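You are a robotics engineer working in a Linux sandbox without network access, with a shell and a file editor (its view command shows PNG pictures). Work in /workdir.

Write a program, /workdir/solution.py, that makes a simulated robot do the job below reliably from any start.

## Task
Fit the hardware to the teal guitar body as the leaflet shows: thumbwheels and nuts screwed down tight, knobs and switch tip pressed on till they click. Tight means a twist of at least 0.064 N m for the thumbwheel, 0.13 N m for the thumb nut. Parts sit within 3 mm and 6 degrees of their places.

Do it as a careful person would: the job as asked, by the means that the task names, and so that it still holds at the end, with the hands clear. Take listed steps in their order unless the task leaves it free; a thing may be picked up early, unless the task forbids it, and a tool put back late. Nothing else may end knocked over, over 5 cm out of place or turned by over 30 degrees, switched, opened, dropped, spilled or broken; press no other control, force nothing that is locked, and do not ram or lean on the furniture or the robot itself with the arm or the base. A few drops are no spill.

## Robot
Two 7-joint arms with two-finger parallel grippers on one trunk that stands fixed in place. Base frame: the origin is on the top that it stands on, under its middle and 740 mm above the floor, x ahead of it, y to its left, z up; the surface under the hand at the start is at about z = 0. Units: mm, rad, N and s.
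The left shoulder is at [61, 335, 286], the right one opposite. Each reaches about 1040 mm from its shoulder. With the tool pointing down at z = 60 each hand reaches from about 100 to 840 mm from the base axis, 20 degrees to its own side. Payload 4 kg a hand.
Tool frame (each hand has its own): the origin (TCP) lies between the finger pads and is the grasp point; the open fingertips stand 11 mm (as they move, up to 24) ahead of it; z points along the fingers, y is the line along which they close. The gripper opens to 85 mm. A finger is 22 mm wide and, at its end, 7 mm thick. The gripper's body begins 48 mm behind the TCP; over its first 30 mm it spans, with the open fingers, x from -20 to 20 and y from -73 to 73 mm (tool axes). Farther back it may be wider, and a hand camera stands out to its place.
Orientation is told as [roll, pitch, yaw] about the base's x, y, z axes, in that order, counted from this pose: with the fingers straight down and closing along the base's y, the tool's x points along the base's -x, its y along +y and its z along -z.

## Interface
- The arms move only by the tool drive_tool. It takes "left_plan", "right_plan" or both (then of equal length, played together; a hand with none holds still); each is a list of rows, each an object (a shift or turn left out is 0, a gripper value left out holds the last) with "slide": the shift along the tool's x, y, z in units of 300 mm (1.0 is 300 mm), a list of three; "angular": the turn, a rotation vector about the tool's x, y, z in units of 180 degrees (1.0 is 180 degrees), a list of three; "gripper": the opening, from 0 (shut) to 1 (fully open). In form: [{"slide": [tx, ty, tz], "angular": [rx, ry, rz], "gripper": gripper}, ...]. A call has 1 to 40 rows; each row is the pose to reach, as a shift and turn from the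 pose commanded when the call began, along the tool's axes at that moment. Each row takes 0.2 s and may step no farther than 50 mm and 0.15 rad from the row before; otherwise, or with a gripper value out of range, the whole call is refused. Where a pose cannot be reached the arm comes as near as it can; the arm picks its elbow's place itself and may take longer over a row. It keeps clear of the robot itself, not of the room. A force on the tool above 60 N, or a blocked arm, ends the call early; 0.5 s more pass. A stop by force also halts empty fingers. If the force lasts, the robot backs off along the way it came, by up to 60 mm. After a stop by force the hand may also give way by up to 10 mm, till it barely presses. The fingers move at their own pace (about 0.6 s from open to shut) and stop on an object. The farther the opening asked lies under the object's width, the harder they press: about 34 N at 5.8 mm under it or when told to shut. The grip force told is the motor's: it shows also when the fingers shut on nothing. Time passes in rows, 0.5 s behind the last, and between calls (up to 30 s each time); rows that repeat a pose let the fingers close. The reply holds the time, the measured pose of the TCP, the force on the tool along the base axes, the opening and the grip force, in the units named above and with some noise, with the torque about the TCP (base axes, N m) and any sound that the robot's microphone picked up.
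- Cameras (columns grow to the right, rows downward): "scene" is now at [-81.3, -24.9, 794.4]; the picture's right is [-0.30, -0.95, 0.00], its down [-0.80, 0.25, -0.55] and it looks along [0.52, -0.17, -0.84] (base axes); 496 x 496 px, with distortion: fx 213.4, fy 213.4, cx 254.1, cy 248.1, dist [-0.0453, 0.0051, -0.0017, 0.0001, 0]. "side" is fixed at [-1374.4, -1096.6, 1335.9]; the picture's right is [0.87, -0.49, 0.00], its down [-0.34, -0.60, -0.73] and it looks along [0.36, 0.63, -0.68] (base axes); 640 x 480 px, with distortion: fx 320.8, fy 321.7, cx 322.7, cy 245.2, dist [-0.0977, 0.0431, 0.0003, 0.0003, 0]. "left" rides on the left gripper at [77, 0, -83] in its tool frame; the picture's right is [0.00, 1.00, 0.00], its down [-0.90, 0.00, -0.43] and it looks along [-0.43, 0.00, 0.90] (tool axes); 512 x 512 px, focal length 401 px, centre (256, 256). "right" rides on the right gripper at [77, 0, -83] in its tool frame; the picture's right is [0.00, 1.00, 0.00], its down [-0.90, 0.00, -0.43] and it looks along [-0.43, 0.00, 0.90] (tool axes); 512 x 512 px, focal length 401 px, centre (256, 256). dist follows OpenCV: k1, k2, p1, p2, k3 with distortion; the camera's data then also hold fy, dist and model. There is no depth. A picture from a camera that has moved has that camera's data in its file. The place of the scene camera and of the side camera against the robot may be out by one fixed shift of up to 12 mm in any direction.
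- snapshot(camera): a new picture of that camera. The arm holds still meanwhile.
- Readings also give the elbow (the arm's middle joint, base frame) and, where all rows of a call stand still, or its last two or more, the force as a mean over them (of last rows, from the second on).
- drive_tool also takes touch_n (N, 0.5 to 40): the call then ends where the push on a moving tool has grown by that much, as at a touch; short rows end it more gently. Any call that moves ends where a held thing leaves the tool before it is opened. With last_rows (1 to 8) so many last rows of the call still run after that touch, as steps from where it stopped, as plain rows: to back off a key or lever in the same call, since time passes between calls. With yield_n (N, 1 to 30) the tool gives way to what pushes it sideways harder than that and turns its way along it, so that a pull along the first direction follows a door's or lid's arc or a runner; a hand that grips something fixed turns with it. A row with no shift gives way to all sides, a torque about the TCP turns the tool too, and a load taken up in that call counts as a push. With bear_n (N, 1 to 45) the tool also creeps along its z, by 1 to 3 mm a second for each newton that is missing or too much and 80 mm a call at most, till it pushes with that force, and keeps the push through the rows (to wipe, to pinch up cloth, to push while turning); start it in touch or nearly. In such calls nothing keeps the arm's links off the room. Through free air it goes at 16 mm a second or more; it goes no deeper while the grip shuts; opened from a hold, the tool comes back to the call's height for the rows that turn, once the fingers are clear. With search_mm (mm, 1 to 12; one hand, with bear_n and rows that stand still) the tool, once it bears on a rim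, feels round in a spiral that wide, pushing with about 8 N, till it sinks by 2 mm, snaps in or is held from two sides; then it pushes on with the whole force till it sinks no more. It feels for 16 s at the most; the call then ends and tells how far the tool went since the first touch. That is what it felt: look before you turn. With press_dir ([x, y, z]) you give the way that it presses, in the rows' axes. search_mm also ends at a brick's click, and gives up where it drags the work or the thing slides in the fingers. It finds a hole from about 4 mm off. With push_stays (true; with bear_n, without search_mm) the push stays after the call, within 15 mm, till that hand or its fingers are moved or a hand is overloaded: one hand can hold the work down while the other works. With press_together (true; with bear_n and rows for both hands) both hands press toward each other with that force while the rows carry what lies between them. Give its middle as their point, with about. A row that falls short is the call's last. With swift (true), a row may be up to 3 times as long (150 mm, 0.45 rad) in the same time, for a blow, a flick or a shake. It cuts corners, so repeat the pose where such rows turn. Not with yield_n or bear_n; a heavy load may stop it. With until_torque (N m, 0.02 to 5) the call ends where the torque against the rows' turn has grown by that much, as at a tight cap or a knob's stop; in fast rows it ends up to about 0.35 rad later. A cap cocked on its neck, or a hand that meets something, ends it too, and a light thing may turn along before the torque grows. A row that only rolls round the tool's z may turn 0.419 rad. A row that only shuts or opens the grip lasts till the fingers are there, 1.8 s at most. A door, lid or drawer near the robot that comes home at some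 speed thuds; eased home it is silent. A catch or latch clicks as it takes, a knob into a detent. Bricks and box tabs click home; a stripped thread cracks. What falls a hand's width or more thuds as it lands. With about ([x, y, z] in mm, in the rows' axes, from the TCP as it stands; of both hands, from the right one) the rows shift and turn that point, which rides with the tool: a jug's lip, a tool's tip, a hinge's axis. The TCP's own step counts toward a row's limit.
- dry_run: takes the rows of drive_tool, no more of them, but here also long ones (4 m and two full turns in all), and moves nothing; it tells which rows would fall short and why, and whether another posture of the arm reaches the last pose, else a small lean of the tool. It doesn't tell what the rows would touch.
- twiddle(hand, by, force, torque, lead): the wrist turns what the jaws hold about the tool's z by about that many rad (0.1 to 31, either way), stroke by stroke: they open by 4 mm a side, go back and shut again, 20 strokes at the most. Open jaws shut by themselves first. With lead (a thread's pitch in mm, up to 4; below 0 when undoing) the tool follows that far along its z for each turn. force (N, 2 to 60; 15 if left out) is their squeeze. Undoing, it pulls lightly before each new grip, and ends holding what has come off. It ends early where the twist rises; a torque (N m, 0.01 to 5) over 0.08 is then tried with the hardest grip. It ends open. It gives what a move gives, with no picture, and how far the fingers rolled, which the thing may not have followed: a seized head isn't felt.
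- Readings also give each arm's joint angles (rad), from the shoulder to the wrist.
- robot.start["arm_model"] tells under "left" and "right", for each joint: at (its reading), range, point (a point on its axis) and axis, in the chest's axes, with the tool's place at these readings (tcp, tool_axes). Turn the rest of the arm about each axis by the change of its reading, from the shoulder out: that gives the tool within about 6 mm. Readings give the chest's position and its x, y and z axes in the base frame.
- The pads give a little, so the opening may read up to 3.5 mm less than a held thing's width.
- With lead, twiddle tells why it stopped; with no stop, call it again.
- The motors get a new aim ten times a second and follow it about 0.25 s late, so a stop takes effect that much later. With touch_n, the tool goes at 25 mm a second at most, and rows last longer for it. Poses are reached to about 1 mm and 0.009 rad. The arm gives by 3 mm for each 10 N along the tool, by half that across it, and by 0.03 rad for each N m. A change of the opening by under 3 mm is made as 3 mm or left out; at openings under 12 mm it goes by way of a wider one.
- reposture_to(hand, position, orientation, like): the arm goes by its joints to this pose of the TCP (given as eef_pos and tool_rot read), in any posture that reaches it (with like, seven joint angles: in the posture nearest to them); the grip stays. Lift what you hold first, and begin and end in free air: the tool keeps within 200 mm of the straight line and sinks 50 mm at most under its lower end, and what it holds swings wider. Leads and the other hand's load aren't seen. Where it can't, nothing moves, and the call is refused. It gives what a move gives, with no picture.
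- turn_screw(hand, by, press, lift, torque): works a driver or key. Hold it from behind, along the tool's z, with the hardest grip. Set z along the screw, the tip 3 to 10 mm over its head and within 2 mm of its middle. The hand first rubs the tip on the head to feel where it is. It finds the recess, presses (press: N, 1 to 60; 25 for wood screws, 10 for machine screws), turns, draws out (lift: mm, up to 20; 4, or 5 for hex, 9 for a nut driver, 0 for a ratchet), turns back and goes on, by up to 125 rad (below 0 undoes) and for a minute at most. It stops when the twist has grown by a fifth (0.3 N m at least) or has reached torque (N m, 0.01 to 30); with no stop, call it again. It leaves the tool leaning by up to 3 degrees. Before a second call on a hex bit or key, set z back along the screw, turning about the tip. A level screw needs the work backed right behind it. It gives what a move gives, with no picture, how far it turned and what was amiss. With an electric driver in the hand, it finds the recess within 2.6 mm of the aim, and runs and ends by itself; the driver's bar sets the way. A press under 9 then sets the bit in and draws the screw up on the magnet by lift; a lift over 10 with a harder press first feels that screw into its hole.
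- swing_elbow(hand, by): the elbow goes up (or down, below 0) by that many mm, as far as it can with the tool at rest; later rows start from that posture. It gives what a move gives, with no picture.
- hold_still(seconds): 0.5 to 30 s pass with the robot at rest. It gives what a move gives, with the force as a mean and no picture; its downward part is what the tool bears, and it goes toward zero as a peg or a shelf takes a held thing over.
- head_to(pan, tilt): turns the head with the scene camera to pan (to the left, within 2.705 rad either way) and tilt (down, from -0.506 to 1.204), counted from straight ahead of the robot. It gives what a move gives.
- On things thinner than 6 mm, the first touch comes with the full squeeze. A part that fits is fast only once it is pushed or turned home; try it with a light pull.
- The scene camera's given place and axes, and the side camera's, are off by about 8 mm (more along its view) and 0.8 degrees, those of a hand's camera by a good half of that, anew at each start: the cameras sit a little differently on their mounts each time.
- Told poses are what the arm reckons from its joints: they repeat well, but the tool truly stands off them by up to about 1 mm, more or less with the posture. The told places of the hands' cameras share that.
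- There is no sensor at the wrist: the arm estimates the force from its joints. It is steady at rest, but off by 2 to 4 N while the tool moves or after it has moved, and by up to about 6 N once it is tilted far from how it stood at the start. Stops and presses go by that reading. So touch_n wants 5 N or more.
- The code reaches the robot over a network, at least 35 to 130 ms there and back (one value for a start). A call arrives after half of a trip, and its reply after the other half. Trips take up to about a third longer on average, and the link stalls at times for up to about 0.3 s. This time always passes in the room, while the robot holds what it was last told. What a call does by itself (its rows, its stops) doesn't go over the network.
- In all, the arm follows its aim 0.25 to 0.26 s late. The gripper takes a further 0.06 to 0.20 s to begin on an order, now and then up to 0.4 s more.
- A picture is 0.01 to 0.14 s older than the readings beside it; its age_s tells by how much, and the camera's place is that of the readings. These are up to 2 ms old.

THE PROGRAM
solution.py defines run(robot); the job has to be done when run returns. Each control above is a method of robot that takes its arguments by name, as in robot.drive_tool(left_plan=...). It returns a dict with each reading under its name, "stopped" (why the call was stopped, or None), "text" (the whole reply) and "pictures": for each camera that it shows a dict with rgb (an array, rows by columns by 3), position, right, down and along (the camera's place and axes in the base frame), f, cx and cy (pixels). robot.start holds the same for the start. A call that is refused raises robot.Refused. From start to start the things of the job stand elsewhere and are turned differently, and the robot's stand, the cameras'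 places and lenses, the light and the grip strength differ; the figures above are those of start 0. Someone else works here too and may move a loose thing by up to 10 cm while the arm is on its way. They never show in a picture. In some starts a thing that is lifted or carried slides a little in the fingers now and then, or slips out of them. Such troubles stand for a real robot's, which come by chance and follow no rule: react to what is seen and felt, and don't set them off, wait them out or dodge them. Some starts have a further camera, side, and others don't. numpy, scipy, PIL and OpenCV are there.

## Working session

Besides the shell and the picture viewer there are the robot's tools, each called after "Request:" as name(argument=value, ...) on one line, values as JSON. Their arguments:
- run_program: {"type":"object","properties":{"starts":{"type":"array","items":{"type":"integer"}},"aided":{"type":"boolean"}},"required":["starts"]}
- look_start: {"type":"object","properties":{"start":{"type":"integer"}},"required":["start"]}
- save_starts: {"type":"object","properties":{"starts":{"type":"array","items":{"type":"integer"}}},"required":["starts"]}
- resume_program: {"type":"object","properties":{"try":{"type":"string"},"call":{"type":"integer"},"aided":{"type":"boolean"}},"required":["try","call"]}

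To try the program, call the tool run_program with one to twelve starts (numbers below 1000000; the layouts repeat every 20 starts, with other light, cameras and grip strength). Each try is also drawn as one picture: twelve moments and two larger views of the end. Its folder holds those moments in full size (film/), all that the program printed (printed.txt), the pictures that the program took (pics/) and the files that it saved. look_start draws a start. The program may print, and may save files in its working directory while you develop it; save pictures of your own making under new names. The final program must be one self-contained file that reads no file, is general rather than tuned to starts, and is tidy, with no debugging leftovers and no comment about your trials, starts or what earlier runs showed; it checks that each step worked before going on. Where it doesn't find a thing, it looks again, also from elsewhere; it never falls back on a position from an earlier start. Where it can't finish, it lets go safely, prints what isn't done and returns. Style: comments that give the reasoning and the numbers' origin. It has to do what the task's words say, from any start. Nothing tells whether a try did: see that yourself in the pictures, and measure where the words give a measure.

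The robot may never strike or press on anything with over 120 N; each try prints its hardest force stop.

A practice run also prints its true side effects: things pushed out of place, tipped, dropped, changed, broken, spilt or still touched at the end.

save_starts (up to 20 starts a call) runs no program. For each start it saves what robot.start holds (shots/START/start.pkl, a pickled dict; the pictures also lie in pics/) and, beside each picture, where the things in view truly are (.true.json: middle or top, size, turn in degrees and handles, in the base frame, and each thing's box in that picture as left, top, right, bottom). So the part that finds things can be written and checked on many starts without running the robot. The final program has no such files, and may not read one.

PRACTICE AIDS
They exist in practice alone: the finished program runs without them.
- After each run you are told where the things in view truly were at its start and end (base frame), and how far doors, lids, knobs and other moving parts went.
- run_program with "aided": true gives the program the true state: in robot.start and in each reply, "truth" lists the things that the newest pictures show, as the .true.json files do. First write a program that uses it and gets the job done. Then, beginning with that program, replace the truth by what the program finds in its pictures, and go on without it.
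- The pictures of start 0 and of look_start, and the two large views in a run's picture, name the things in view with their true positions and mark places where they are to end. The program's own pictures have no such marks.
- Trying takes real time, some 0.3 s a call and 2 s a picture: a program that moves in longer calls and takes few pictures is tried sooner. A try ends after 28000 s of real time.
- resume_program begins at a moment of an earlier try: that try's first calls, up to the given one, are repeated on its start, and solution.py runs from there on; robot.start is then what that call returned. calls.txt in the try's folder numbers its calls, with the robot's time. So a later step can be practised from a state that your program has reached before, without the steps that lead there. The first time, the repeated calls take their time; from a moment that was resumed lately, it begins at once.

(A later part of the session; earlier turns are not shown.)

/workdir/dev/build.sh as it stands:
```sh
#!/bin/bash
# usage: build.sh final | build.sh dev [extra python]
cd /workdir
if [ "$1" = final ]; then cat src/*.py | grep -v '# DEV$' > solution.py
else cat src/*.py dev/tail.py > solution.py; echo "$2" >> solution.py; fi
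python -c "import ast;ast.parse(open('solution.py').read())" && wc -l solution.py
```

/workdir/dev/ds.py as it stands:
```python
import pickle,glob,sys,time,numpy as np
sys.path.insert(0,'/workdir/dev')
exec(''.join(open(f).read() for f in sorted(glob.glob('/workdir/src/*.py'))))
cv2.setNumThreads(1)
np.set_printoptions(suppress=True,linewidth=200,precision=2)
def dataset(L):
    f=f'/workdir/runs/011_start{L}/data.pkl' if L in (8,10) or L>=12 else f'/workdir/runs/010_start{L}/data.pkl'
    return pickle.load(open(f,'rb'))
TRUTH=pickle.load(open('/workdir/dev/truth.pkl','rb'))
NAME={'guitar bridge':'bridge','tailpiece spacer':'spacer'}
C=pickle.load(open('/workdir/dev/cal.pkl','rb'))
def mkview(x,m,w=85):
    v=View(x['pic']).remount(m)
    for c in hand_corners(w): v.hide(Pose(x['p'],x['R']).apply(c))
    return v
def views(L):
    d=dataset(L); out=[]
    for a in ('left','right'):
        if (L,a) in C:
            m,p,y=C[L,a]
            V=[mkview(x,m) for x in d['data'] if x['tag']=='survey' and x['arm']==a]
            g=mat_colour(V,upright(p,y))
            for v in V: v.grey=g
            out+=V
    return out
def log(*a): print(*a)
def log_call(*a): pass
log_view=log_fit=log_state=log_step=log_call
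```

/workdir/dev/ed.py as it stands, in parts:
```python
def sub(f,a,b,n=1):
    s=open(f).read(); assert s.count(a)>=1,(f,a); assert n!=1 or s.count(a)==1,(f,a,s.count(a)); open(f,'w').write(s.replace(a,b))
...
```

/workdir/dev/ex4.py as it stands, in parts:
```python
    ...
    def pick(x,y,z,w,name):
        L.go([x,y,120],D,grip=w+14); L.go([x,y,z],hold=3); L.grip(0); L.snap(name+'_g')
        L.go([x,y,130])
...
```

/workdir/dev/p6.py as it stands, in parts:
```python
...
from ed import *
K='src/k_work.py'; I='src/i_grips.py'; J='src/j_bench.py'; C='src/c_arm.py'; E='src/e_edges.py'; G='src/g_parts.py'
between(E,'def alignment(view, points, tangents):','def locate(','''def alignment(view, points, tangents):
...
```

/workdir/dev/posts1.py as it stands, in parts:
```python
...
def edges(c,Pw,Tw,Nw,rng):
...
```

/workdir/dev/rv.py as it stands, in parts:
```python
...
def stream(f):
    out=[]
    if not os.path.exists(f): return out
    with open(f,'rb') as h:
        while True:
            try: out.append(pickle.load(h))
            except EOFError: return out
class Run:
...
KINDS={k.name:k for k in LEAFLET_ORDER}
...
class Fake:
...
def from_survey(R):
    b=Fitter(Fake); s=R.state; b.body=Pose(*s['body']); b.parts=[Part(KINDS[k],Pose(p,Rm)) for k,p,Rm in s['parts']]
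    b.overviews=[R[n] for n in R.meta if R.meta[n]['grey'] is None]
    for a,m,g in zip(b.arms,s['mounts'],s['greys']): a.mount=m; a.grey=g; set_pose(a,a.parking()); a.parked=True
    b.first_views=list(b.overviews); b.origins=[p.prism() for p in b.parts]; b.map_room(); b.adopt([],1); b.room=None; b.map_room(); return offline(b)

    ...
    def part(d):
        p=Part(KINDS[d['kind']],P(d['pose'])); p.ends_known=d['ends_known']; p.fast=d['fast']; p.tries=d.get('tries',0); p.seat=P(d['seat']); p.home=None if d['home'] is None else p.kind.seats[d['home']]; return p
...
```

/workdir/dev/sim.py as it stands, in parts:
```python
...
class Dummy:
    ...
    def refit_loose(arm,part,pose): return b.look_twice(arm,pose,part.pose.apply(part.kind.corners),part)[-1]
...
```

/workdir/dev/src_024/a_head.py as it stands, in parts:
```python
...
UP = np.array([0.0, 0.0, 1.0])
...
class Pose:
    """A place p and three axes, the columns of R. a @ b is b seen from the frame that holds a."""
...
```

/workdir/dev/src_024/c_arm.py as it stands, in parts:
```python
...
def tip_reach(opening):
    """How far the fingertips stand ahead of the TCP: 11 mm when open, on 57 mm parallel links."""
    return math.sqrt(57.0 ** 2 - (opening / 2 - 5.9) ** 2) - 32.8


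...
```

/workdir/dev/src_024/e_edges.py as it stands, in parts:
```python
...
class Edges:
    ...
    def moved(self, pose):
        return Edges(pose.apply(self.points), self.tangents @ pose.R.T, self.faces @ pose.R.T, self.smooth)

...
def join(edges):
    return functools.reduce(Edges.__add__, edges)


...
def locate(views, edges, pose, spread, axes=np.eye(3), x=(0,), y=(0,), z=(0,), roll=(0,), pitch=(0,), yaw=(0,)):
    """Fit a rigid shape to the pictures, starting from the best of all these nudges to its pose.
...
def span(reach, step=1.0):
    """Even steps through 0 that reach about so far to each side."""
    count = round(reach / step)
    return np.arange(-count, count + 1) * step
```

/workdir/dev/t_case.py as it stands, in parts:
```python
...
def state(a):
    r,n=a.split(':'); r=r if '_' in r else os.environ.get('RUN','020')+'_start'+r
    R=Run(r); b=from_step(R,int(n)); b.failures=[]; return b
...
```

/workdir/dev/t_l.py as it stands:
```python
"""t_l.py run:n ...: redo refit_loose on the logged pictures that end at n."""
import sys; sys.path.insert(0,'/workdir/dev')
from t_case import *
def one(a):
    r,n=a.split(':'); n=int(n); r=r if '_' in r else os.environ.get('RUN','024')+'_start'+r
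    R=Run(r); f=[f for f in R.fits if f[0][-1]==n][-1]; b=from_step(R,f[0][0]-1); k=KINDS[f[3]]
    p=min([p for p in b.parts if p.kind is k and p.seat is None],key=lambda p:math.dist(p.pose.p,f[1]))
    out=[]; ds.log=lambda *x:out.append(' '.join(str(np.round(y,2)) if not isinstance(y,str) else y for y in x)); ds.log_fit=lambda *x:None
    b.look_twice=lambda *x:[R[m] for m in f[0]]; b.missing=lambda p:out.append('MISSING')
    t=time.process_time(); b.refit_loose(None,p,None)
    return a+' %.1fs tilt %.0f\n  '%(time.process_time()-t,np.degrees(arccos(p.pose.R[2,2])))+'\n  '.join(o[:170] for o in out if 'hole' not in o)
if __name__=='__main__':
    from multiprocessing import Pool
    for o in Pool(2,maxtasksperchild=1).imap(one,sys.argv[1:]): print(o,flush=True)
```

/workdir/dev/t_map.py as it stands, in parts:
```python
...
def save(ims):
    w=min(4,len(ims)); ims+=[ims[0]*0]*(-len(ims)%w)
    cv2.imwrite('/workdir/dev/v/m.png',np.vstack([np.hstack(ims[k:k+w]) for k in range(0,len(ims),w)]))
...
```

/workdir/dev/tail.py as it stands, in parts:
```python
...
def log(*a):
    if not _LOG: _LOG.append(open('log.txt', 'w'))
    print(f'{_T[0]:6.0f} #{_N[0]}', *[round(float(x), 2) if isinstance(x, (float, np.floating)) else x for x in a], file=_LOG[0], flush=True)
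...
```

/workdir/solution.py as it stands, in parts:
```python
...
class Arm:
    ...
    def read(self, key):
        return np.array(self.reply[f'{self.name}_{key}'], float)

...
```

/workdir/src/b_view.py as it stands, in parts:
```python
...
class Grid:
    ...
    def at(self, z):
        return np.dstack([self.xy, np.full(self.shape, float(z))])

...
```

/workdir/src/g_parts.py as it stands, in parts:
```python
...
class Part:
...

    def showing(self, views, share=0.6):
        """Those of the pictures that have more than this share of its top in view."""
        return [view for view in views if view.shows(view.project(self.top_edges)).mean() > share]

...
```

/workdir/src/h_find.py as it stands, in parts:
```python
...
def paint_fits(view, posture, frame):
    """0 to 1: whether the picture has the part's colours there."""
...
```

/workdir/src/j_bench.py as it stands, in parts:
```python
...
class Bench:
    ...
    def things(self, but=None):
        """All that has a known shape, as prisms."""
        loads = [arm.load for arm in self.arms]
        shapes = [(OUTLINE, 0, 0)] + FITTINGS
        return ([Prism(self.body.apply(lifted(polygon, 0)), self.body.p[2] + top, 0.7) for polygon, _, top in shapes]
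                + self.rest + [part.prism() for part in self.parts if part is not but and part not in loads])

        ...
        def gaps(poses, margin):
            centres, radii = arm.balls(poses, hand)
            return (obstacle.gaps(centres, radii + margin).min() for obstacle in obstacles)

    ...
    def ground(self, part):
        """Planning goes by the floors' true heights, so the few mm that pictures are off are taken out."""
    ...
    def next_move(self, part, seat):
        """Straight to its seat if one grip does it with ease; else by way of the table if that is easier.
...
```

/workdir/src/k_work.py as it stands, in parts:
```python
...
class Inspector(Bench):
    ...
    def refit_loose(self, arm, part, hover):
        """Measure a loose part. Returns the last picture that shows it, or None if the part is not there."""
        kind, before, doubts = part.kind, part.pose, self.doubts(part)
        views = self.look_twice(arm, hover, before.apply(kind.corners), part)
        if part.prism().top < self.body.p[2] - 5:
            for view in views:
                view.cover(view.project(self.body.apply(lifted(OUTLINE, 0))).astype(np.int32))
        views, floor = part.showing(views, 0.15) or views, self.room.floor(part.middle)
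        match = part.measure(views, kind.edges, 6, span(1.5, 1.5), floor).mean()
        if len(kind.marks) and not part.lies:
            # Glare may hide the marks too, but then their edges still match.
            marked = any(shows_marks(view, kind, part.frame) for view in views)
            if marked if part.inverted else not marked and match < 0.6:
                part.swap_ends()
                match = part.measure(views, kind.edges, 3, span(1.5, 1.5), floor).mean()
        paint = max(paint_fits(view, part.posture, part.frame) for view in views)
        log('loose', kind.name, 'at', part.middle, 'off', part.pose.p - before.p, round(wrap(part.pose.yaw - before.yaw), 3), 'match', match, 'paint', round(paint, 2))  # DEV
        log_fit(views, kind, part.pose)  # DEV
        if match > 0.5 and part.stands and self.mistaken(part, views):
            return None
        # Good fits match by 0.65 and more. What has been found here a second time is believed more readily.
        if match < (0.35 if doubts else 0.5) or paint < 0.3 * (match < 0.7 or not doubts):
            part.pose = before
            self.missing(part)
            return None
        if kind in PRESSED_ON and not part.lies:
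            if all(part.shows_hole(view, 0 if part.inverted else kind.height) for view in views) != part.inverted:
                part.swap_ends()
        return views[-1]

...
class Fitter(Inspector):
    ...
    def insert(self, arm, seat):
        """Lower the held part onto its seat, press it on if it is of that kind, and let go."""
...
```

View /workdir/dev/v/m.png

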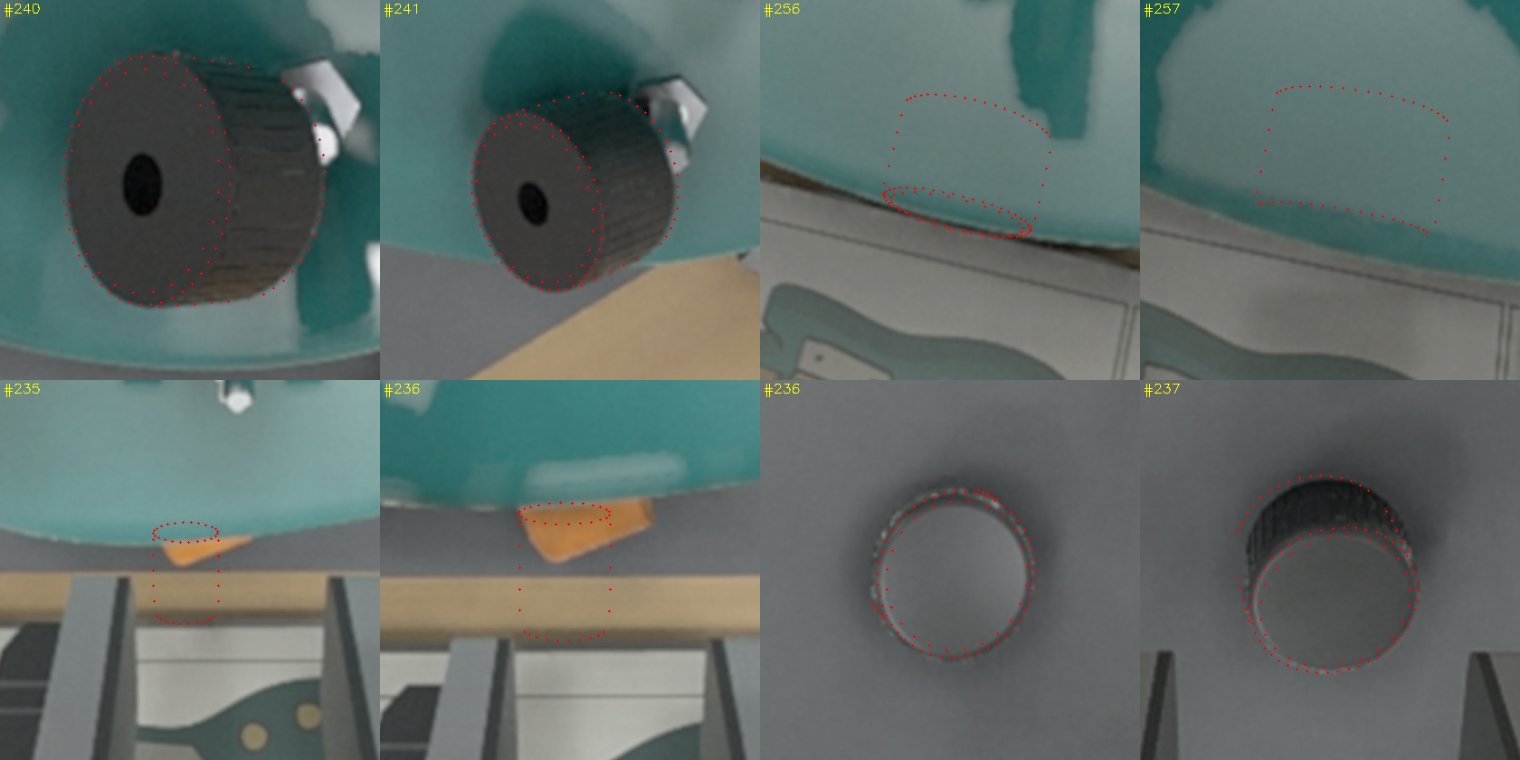

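```bash
cd /workdir; python - <<'E'
import sys; sys.path.insert(0,'/workdir/dev')
from ed import *
sub('src/g_parts.py','''    def showing(self, views, share=0.6):''','''    def tumbled(self, views):
        """The pose with any tilt about its middle that fits these pictures best, and its match."""
        under, shifts, tilts = Pose(-UP * self.kind.height / 2), span(4.5, 1.5), span(1.5, 0.17)
        pose, match = locate(views, self.kind.edges.moved(under), Pose(self.middle), [1, 1, 1, 0.05, 0.05, 0],
                             x=shifts, y=shifts, z=shifts, roll=tilts, pitch=tilts)
        return pose @ under, match.mean()

    def showing(self, views, share=0.6):''')
sub('src/k_work.py','''        paint = max(paint_fits(view, part.posture, part.frame) for view in views)
''','''        if match < 0.5 and not kind.period:
            # A round part may be caught on a shaft at any angle.
            pose, other_match = part.tumbled(views)
            if other_match > max(0.5, match + 0.1):
                part.pose, part.ends_known, part.ends_tried, match = pose, False, False, other_match
        paint = max(paint_fits(view, part.posture, part.frame) for view in views)
''')
sub('dev/t_l.py','''    return a+' %.1fs''','''    if os.environ.get('PLAN') and 'MISSING' not in out:
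        b.ground(p); m=b.next_move(p,b.seat); out.append('leans %s inv %s lies %s '%(p.leans,p.inverted,p.lies)+str(m and (m.arm.name,round(m.cost,2),m.width,(m.pick@Pose(UP*tip_reach(m.width))).p.round(1),m.pick.R[:,2].round(2),m.pick.R[:,1].round(2),m.target.p.round(),round(m.target.R[2,2],1))))
    return a+' %.1fs''')
E
PLAN=1 python dev/t_l.py 215:241 215:257 206:236; cat > dev/t_m.py <<'E'
import sys; sys.path.insert(0,'/workdir/dev')
import t_map
from t_case import *
def one(a):
    b=state(a)
    for p in b.parts: p.misses=2
    t_map.state=lambda a:b
    return t_map.one(a)
from multiprocessing import Pool
t_map.save(Pool(2,maxtasksperchild=1).map(one,sys.argv[1:],1))
E
RUN=024 python dev/t_m.py 212:76 206:199 212:137 206:238
```

```text
215:241 43.2s tilt 133
  loose tone knob at [249.07 137.77  59.58] off [-10.57   1.02  -3.92] -2.53 match 0.54 paint 1.0
  leans True inv True lies False ('right', np.float64(6.17), np.float64(25.21572401450382), array([249.8, 138.3,  54.2]), array([-0.55, -0.28, -0.78]), array([ 0.48, -0.87,
215:257 3.1s tilt 90
  loose tone knob at [511.58  91.65  14.02] off [ 2.68  5.83 -0.59] -0.02 match 0.15 paint 0.0
  MISSING
206:236 1.3s tilt 0
        wider [ 3.02  0.93 -2.95] [-14.94  29.15  -0.1 ] [0.26 0.38] [0.46 0.4 ]
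  loose switch tip at [ 495.1  -248.24   10.  ] off [-3.41 -6.62 -0.  ] -0.08 match 0.3 paint 1.0
  MISSING
```

View /workdir/dev/v/m.png

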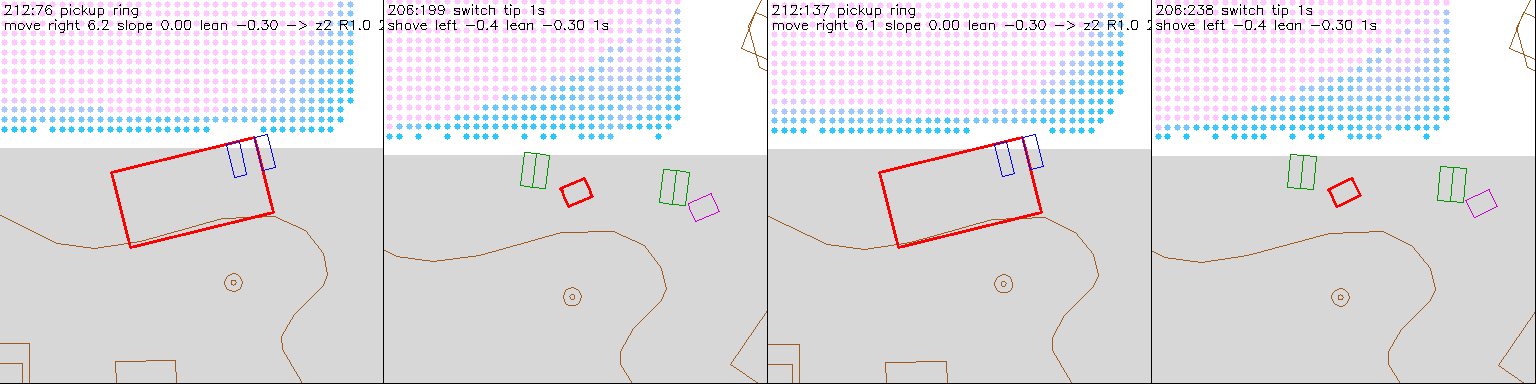

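```bash
cd /workdir; cat > dev/t_reg.py <<'E'
"""Redo the logged close-up measurements and compare."""
import sys; sys.path.insert(0,'/workdir/dev')
from t_case import *
import re
def one(r):
    R=Run(r); b=from_survey(R); res=[]; steps=stream(R.d+'/steps.pkl'); n_all=0
    for l in open(R.d+'/log.txt'):
        m=re.match(r' *\d+ #(\d+) loose (.*?) at \[(.*?)\].*match ([\d.]+) paint ([\d.]+)',l)
        if not m: continue
        n=int(m.group(1)); k=KINDS[m.group(2)]; at=np.array(m.group(3).split(),float); f=[f for f in R.fits if f[0][-1]==n][-1]
        s=[s for s in steps if s['n']<f[0][0]][-1]; b.body=Pose(*s['body'])
        if b.things()[0].gaps(at[None]*[1,1,0],0.1)[0]>k.radius+70: continue
        b.parts=[Part(KINDS[d['kind']],Pose(*d['pose'])) for d in s['parts']]
        p=min([p for p in b.parts if p.kind is k],key=lambda p:math.dist(p.middle,at))
        out=[]; ds.log=lambda *x:out.append(x); ds.log_fit=lambda *x:None
        b.look_twice=lambda *x:[R[m] for m in f[0]]; b.missing=lambda p:out.append(('MISSING',)); b.mistaken=lambda *a:False
        b.refit_loose(None,p,None); o=[x for x in out if x[0]=='loose'][0]; n_all+=1
        d=np.linalg.norm(o[3]-at)
        if d>0.25 or abs(o[-3]-float(m.group(4)))>0.04 or abs(o[-1]-float(m.group(5)))>0.1:
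            res.append('%s #%d %s %s d %s match %s -> %.2f paint %s -> %.2f %s'%(r,n,k.name,at.round(),(o[3]-at).round(1),m.group(4),o[-3],m.group(5),o[-1],'MISSING'*(('MISSING',) in [x[:1] for x in out])))
    return '%s: %d near the body\n'%(r,n_all)+'\n'.join(res)
from multiprocessing import Pool
for o in Pool(2,maxtasksperchild=1).imap(one,sys.argv[1:]): print(o,flush=True)
E
time python dev/t_reg.py $(ls runs | grep '^022_' | head -8); time python dev/sim.py 3 8
```

```text
022_start60: 12 near the body

022_start61: 28 near the body
022_start61 #212 pickup ring [347. -86.  58.] d [-0.   0.1  0.7] match 0.86 -> 0.90 paint 1.0 -> 1.00 
022_start61 #310 pickup ring [352. -85.  58.] d [-0.  -0.1  0.8] match 0.89 -> 0.93 paint 1.0 -> 1.00 
022_start63: 9 near the body

022_start65: 25 near the body
022_start65 #66 thumbwheel [356. 210.   6.] d [ 0.  -0.   0.1] match 0.71 -> 0.82 paint 1.0 -> 1.00 
022_start65 #73 thumbwheel [356. 210.   6.] d [-0.  -0.  -0.1] match 0.71 -> 0.82 paint 1.0 -> 1.00 
022_start65 #80 thumbwheel [356. 210.   6.] d [ 0. -0.  0.] match 0.68 -> 0.80 paint 1.0 -> 1.00 
022_start65 #87 thumbwheel [356. 210.   6.] d [-0.  0. -0.] match 0.71 -> 0.82 paint 1.0 -> 1.00 
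022_start65 #94 thumbwheel [356. 210.   6.] d [ 0.  -0.1  0.1] match 0.71 -> 0.82 paint 1.0 -> 1.00 
022_start65 #101 thumbwheel [356. 210.   6.] d [-0.1 -0.  -0.1] match 0.71 -> 0.80 paint 1.0 -> 1.00 
022_start65 #108 thumbwheel [356. 210.   5.] d [-0.  -0.  -0.1] match 0.73 -> 0.83 paint 1.0 -> 1.00 
022_start65 #115 thumbwheel [356. 209.   6.] d [-0. -0. -0.] match 0.7 -> 0.82 paint 1.0 -> 1.00 
022_start65 #122 thumbwheel [355. 210.   5.] d [ 0. -0.  0.] match 0.7 -> 0.79 paint 1.0 -> 1.00 
022_start65 #129 thumbwheel [355. 210.   5.] d [-0. -0. -0.] match 0.71 -> 0.81 paint 1.0 -> 1.00 
022_start65 #136 thumbwheel [355. 210.   5.] d [ 0. -0.  0.] match 0.72 -> 0.81 paint 1.0 -> 1.00 
022_start65 #143 thumbwheel [356. 210.   5.] d [-0. -0.  0.] match 0.7 -> 0.79 paint 1.0 -> 1.00 
022_start66: 12 near the body
022_start66 #129 pickup ring [352. -87.  55.] d [-0.2 -0.2 -0.6] match 0.96 -> 0.87 paint 1.0 -> 1.00 
022_start66 #140 pickup ring [352. -86.  57.] d [ 0.6 -1.  -2.4] match 0.64 -> 0.95 paint 1.0 -> 1.00 
022_start68: 7 near the body

022_start70: 8 near the body

022_start72: 8 near the body

L3 cpu 18 rows 2960
    switch tip: l4.3/-0.45 r2.6/1.08 r1.6 (8s)
L8 cpu 25 rows 2581
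    spacer: l2.7/-0.45 (1s)
    switch tip: r4.6 r3.5/0.96 r1.4 (15s)
real	0m29.725s
user	0m50.073s
sys	0m4.811s

real	0m31.631s
user	0m52.226s
sys	0m1.131s
```

```bash
cd /workdir; ls runs | grep '^022_' | tr '\n' ' '; dev/build.sh dev "CUT=5400"; python -c "import ast;ast.parse(open('solution.py').read())"; wc -l solution.py; cp -r src dev/src_025; ps aux --sort=-%cpu | head -4 | cut -c1-150; df -h /workdir | tail -1
```

```text
022_start60 022_start61 022_start63 022_start65 022_start66 022_start68 022_start70 022_start72 022_start73 022_start74 022_start75 022_start76 2906 solution.py
2906 solution.py
USER       PID %CPU %MEM    VSZ   RSS TTY      STAT START   TIME COMMAND
root         1  0.6  0.3  69088 16008 ?        S<Ll Dec26   7:45 /process_api --firecracker-init --addr 0.0.0.0:2024 --max-ws-buffer-size 32768 --bloc
root      6590  0.5  0.0      0     0 ?        I    Dec26   3:51 [kdamond.0]
/dev/vda        252G   10G   72G  13% /
```

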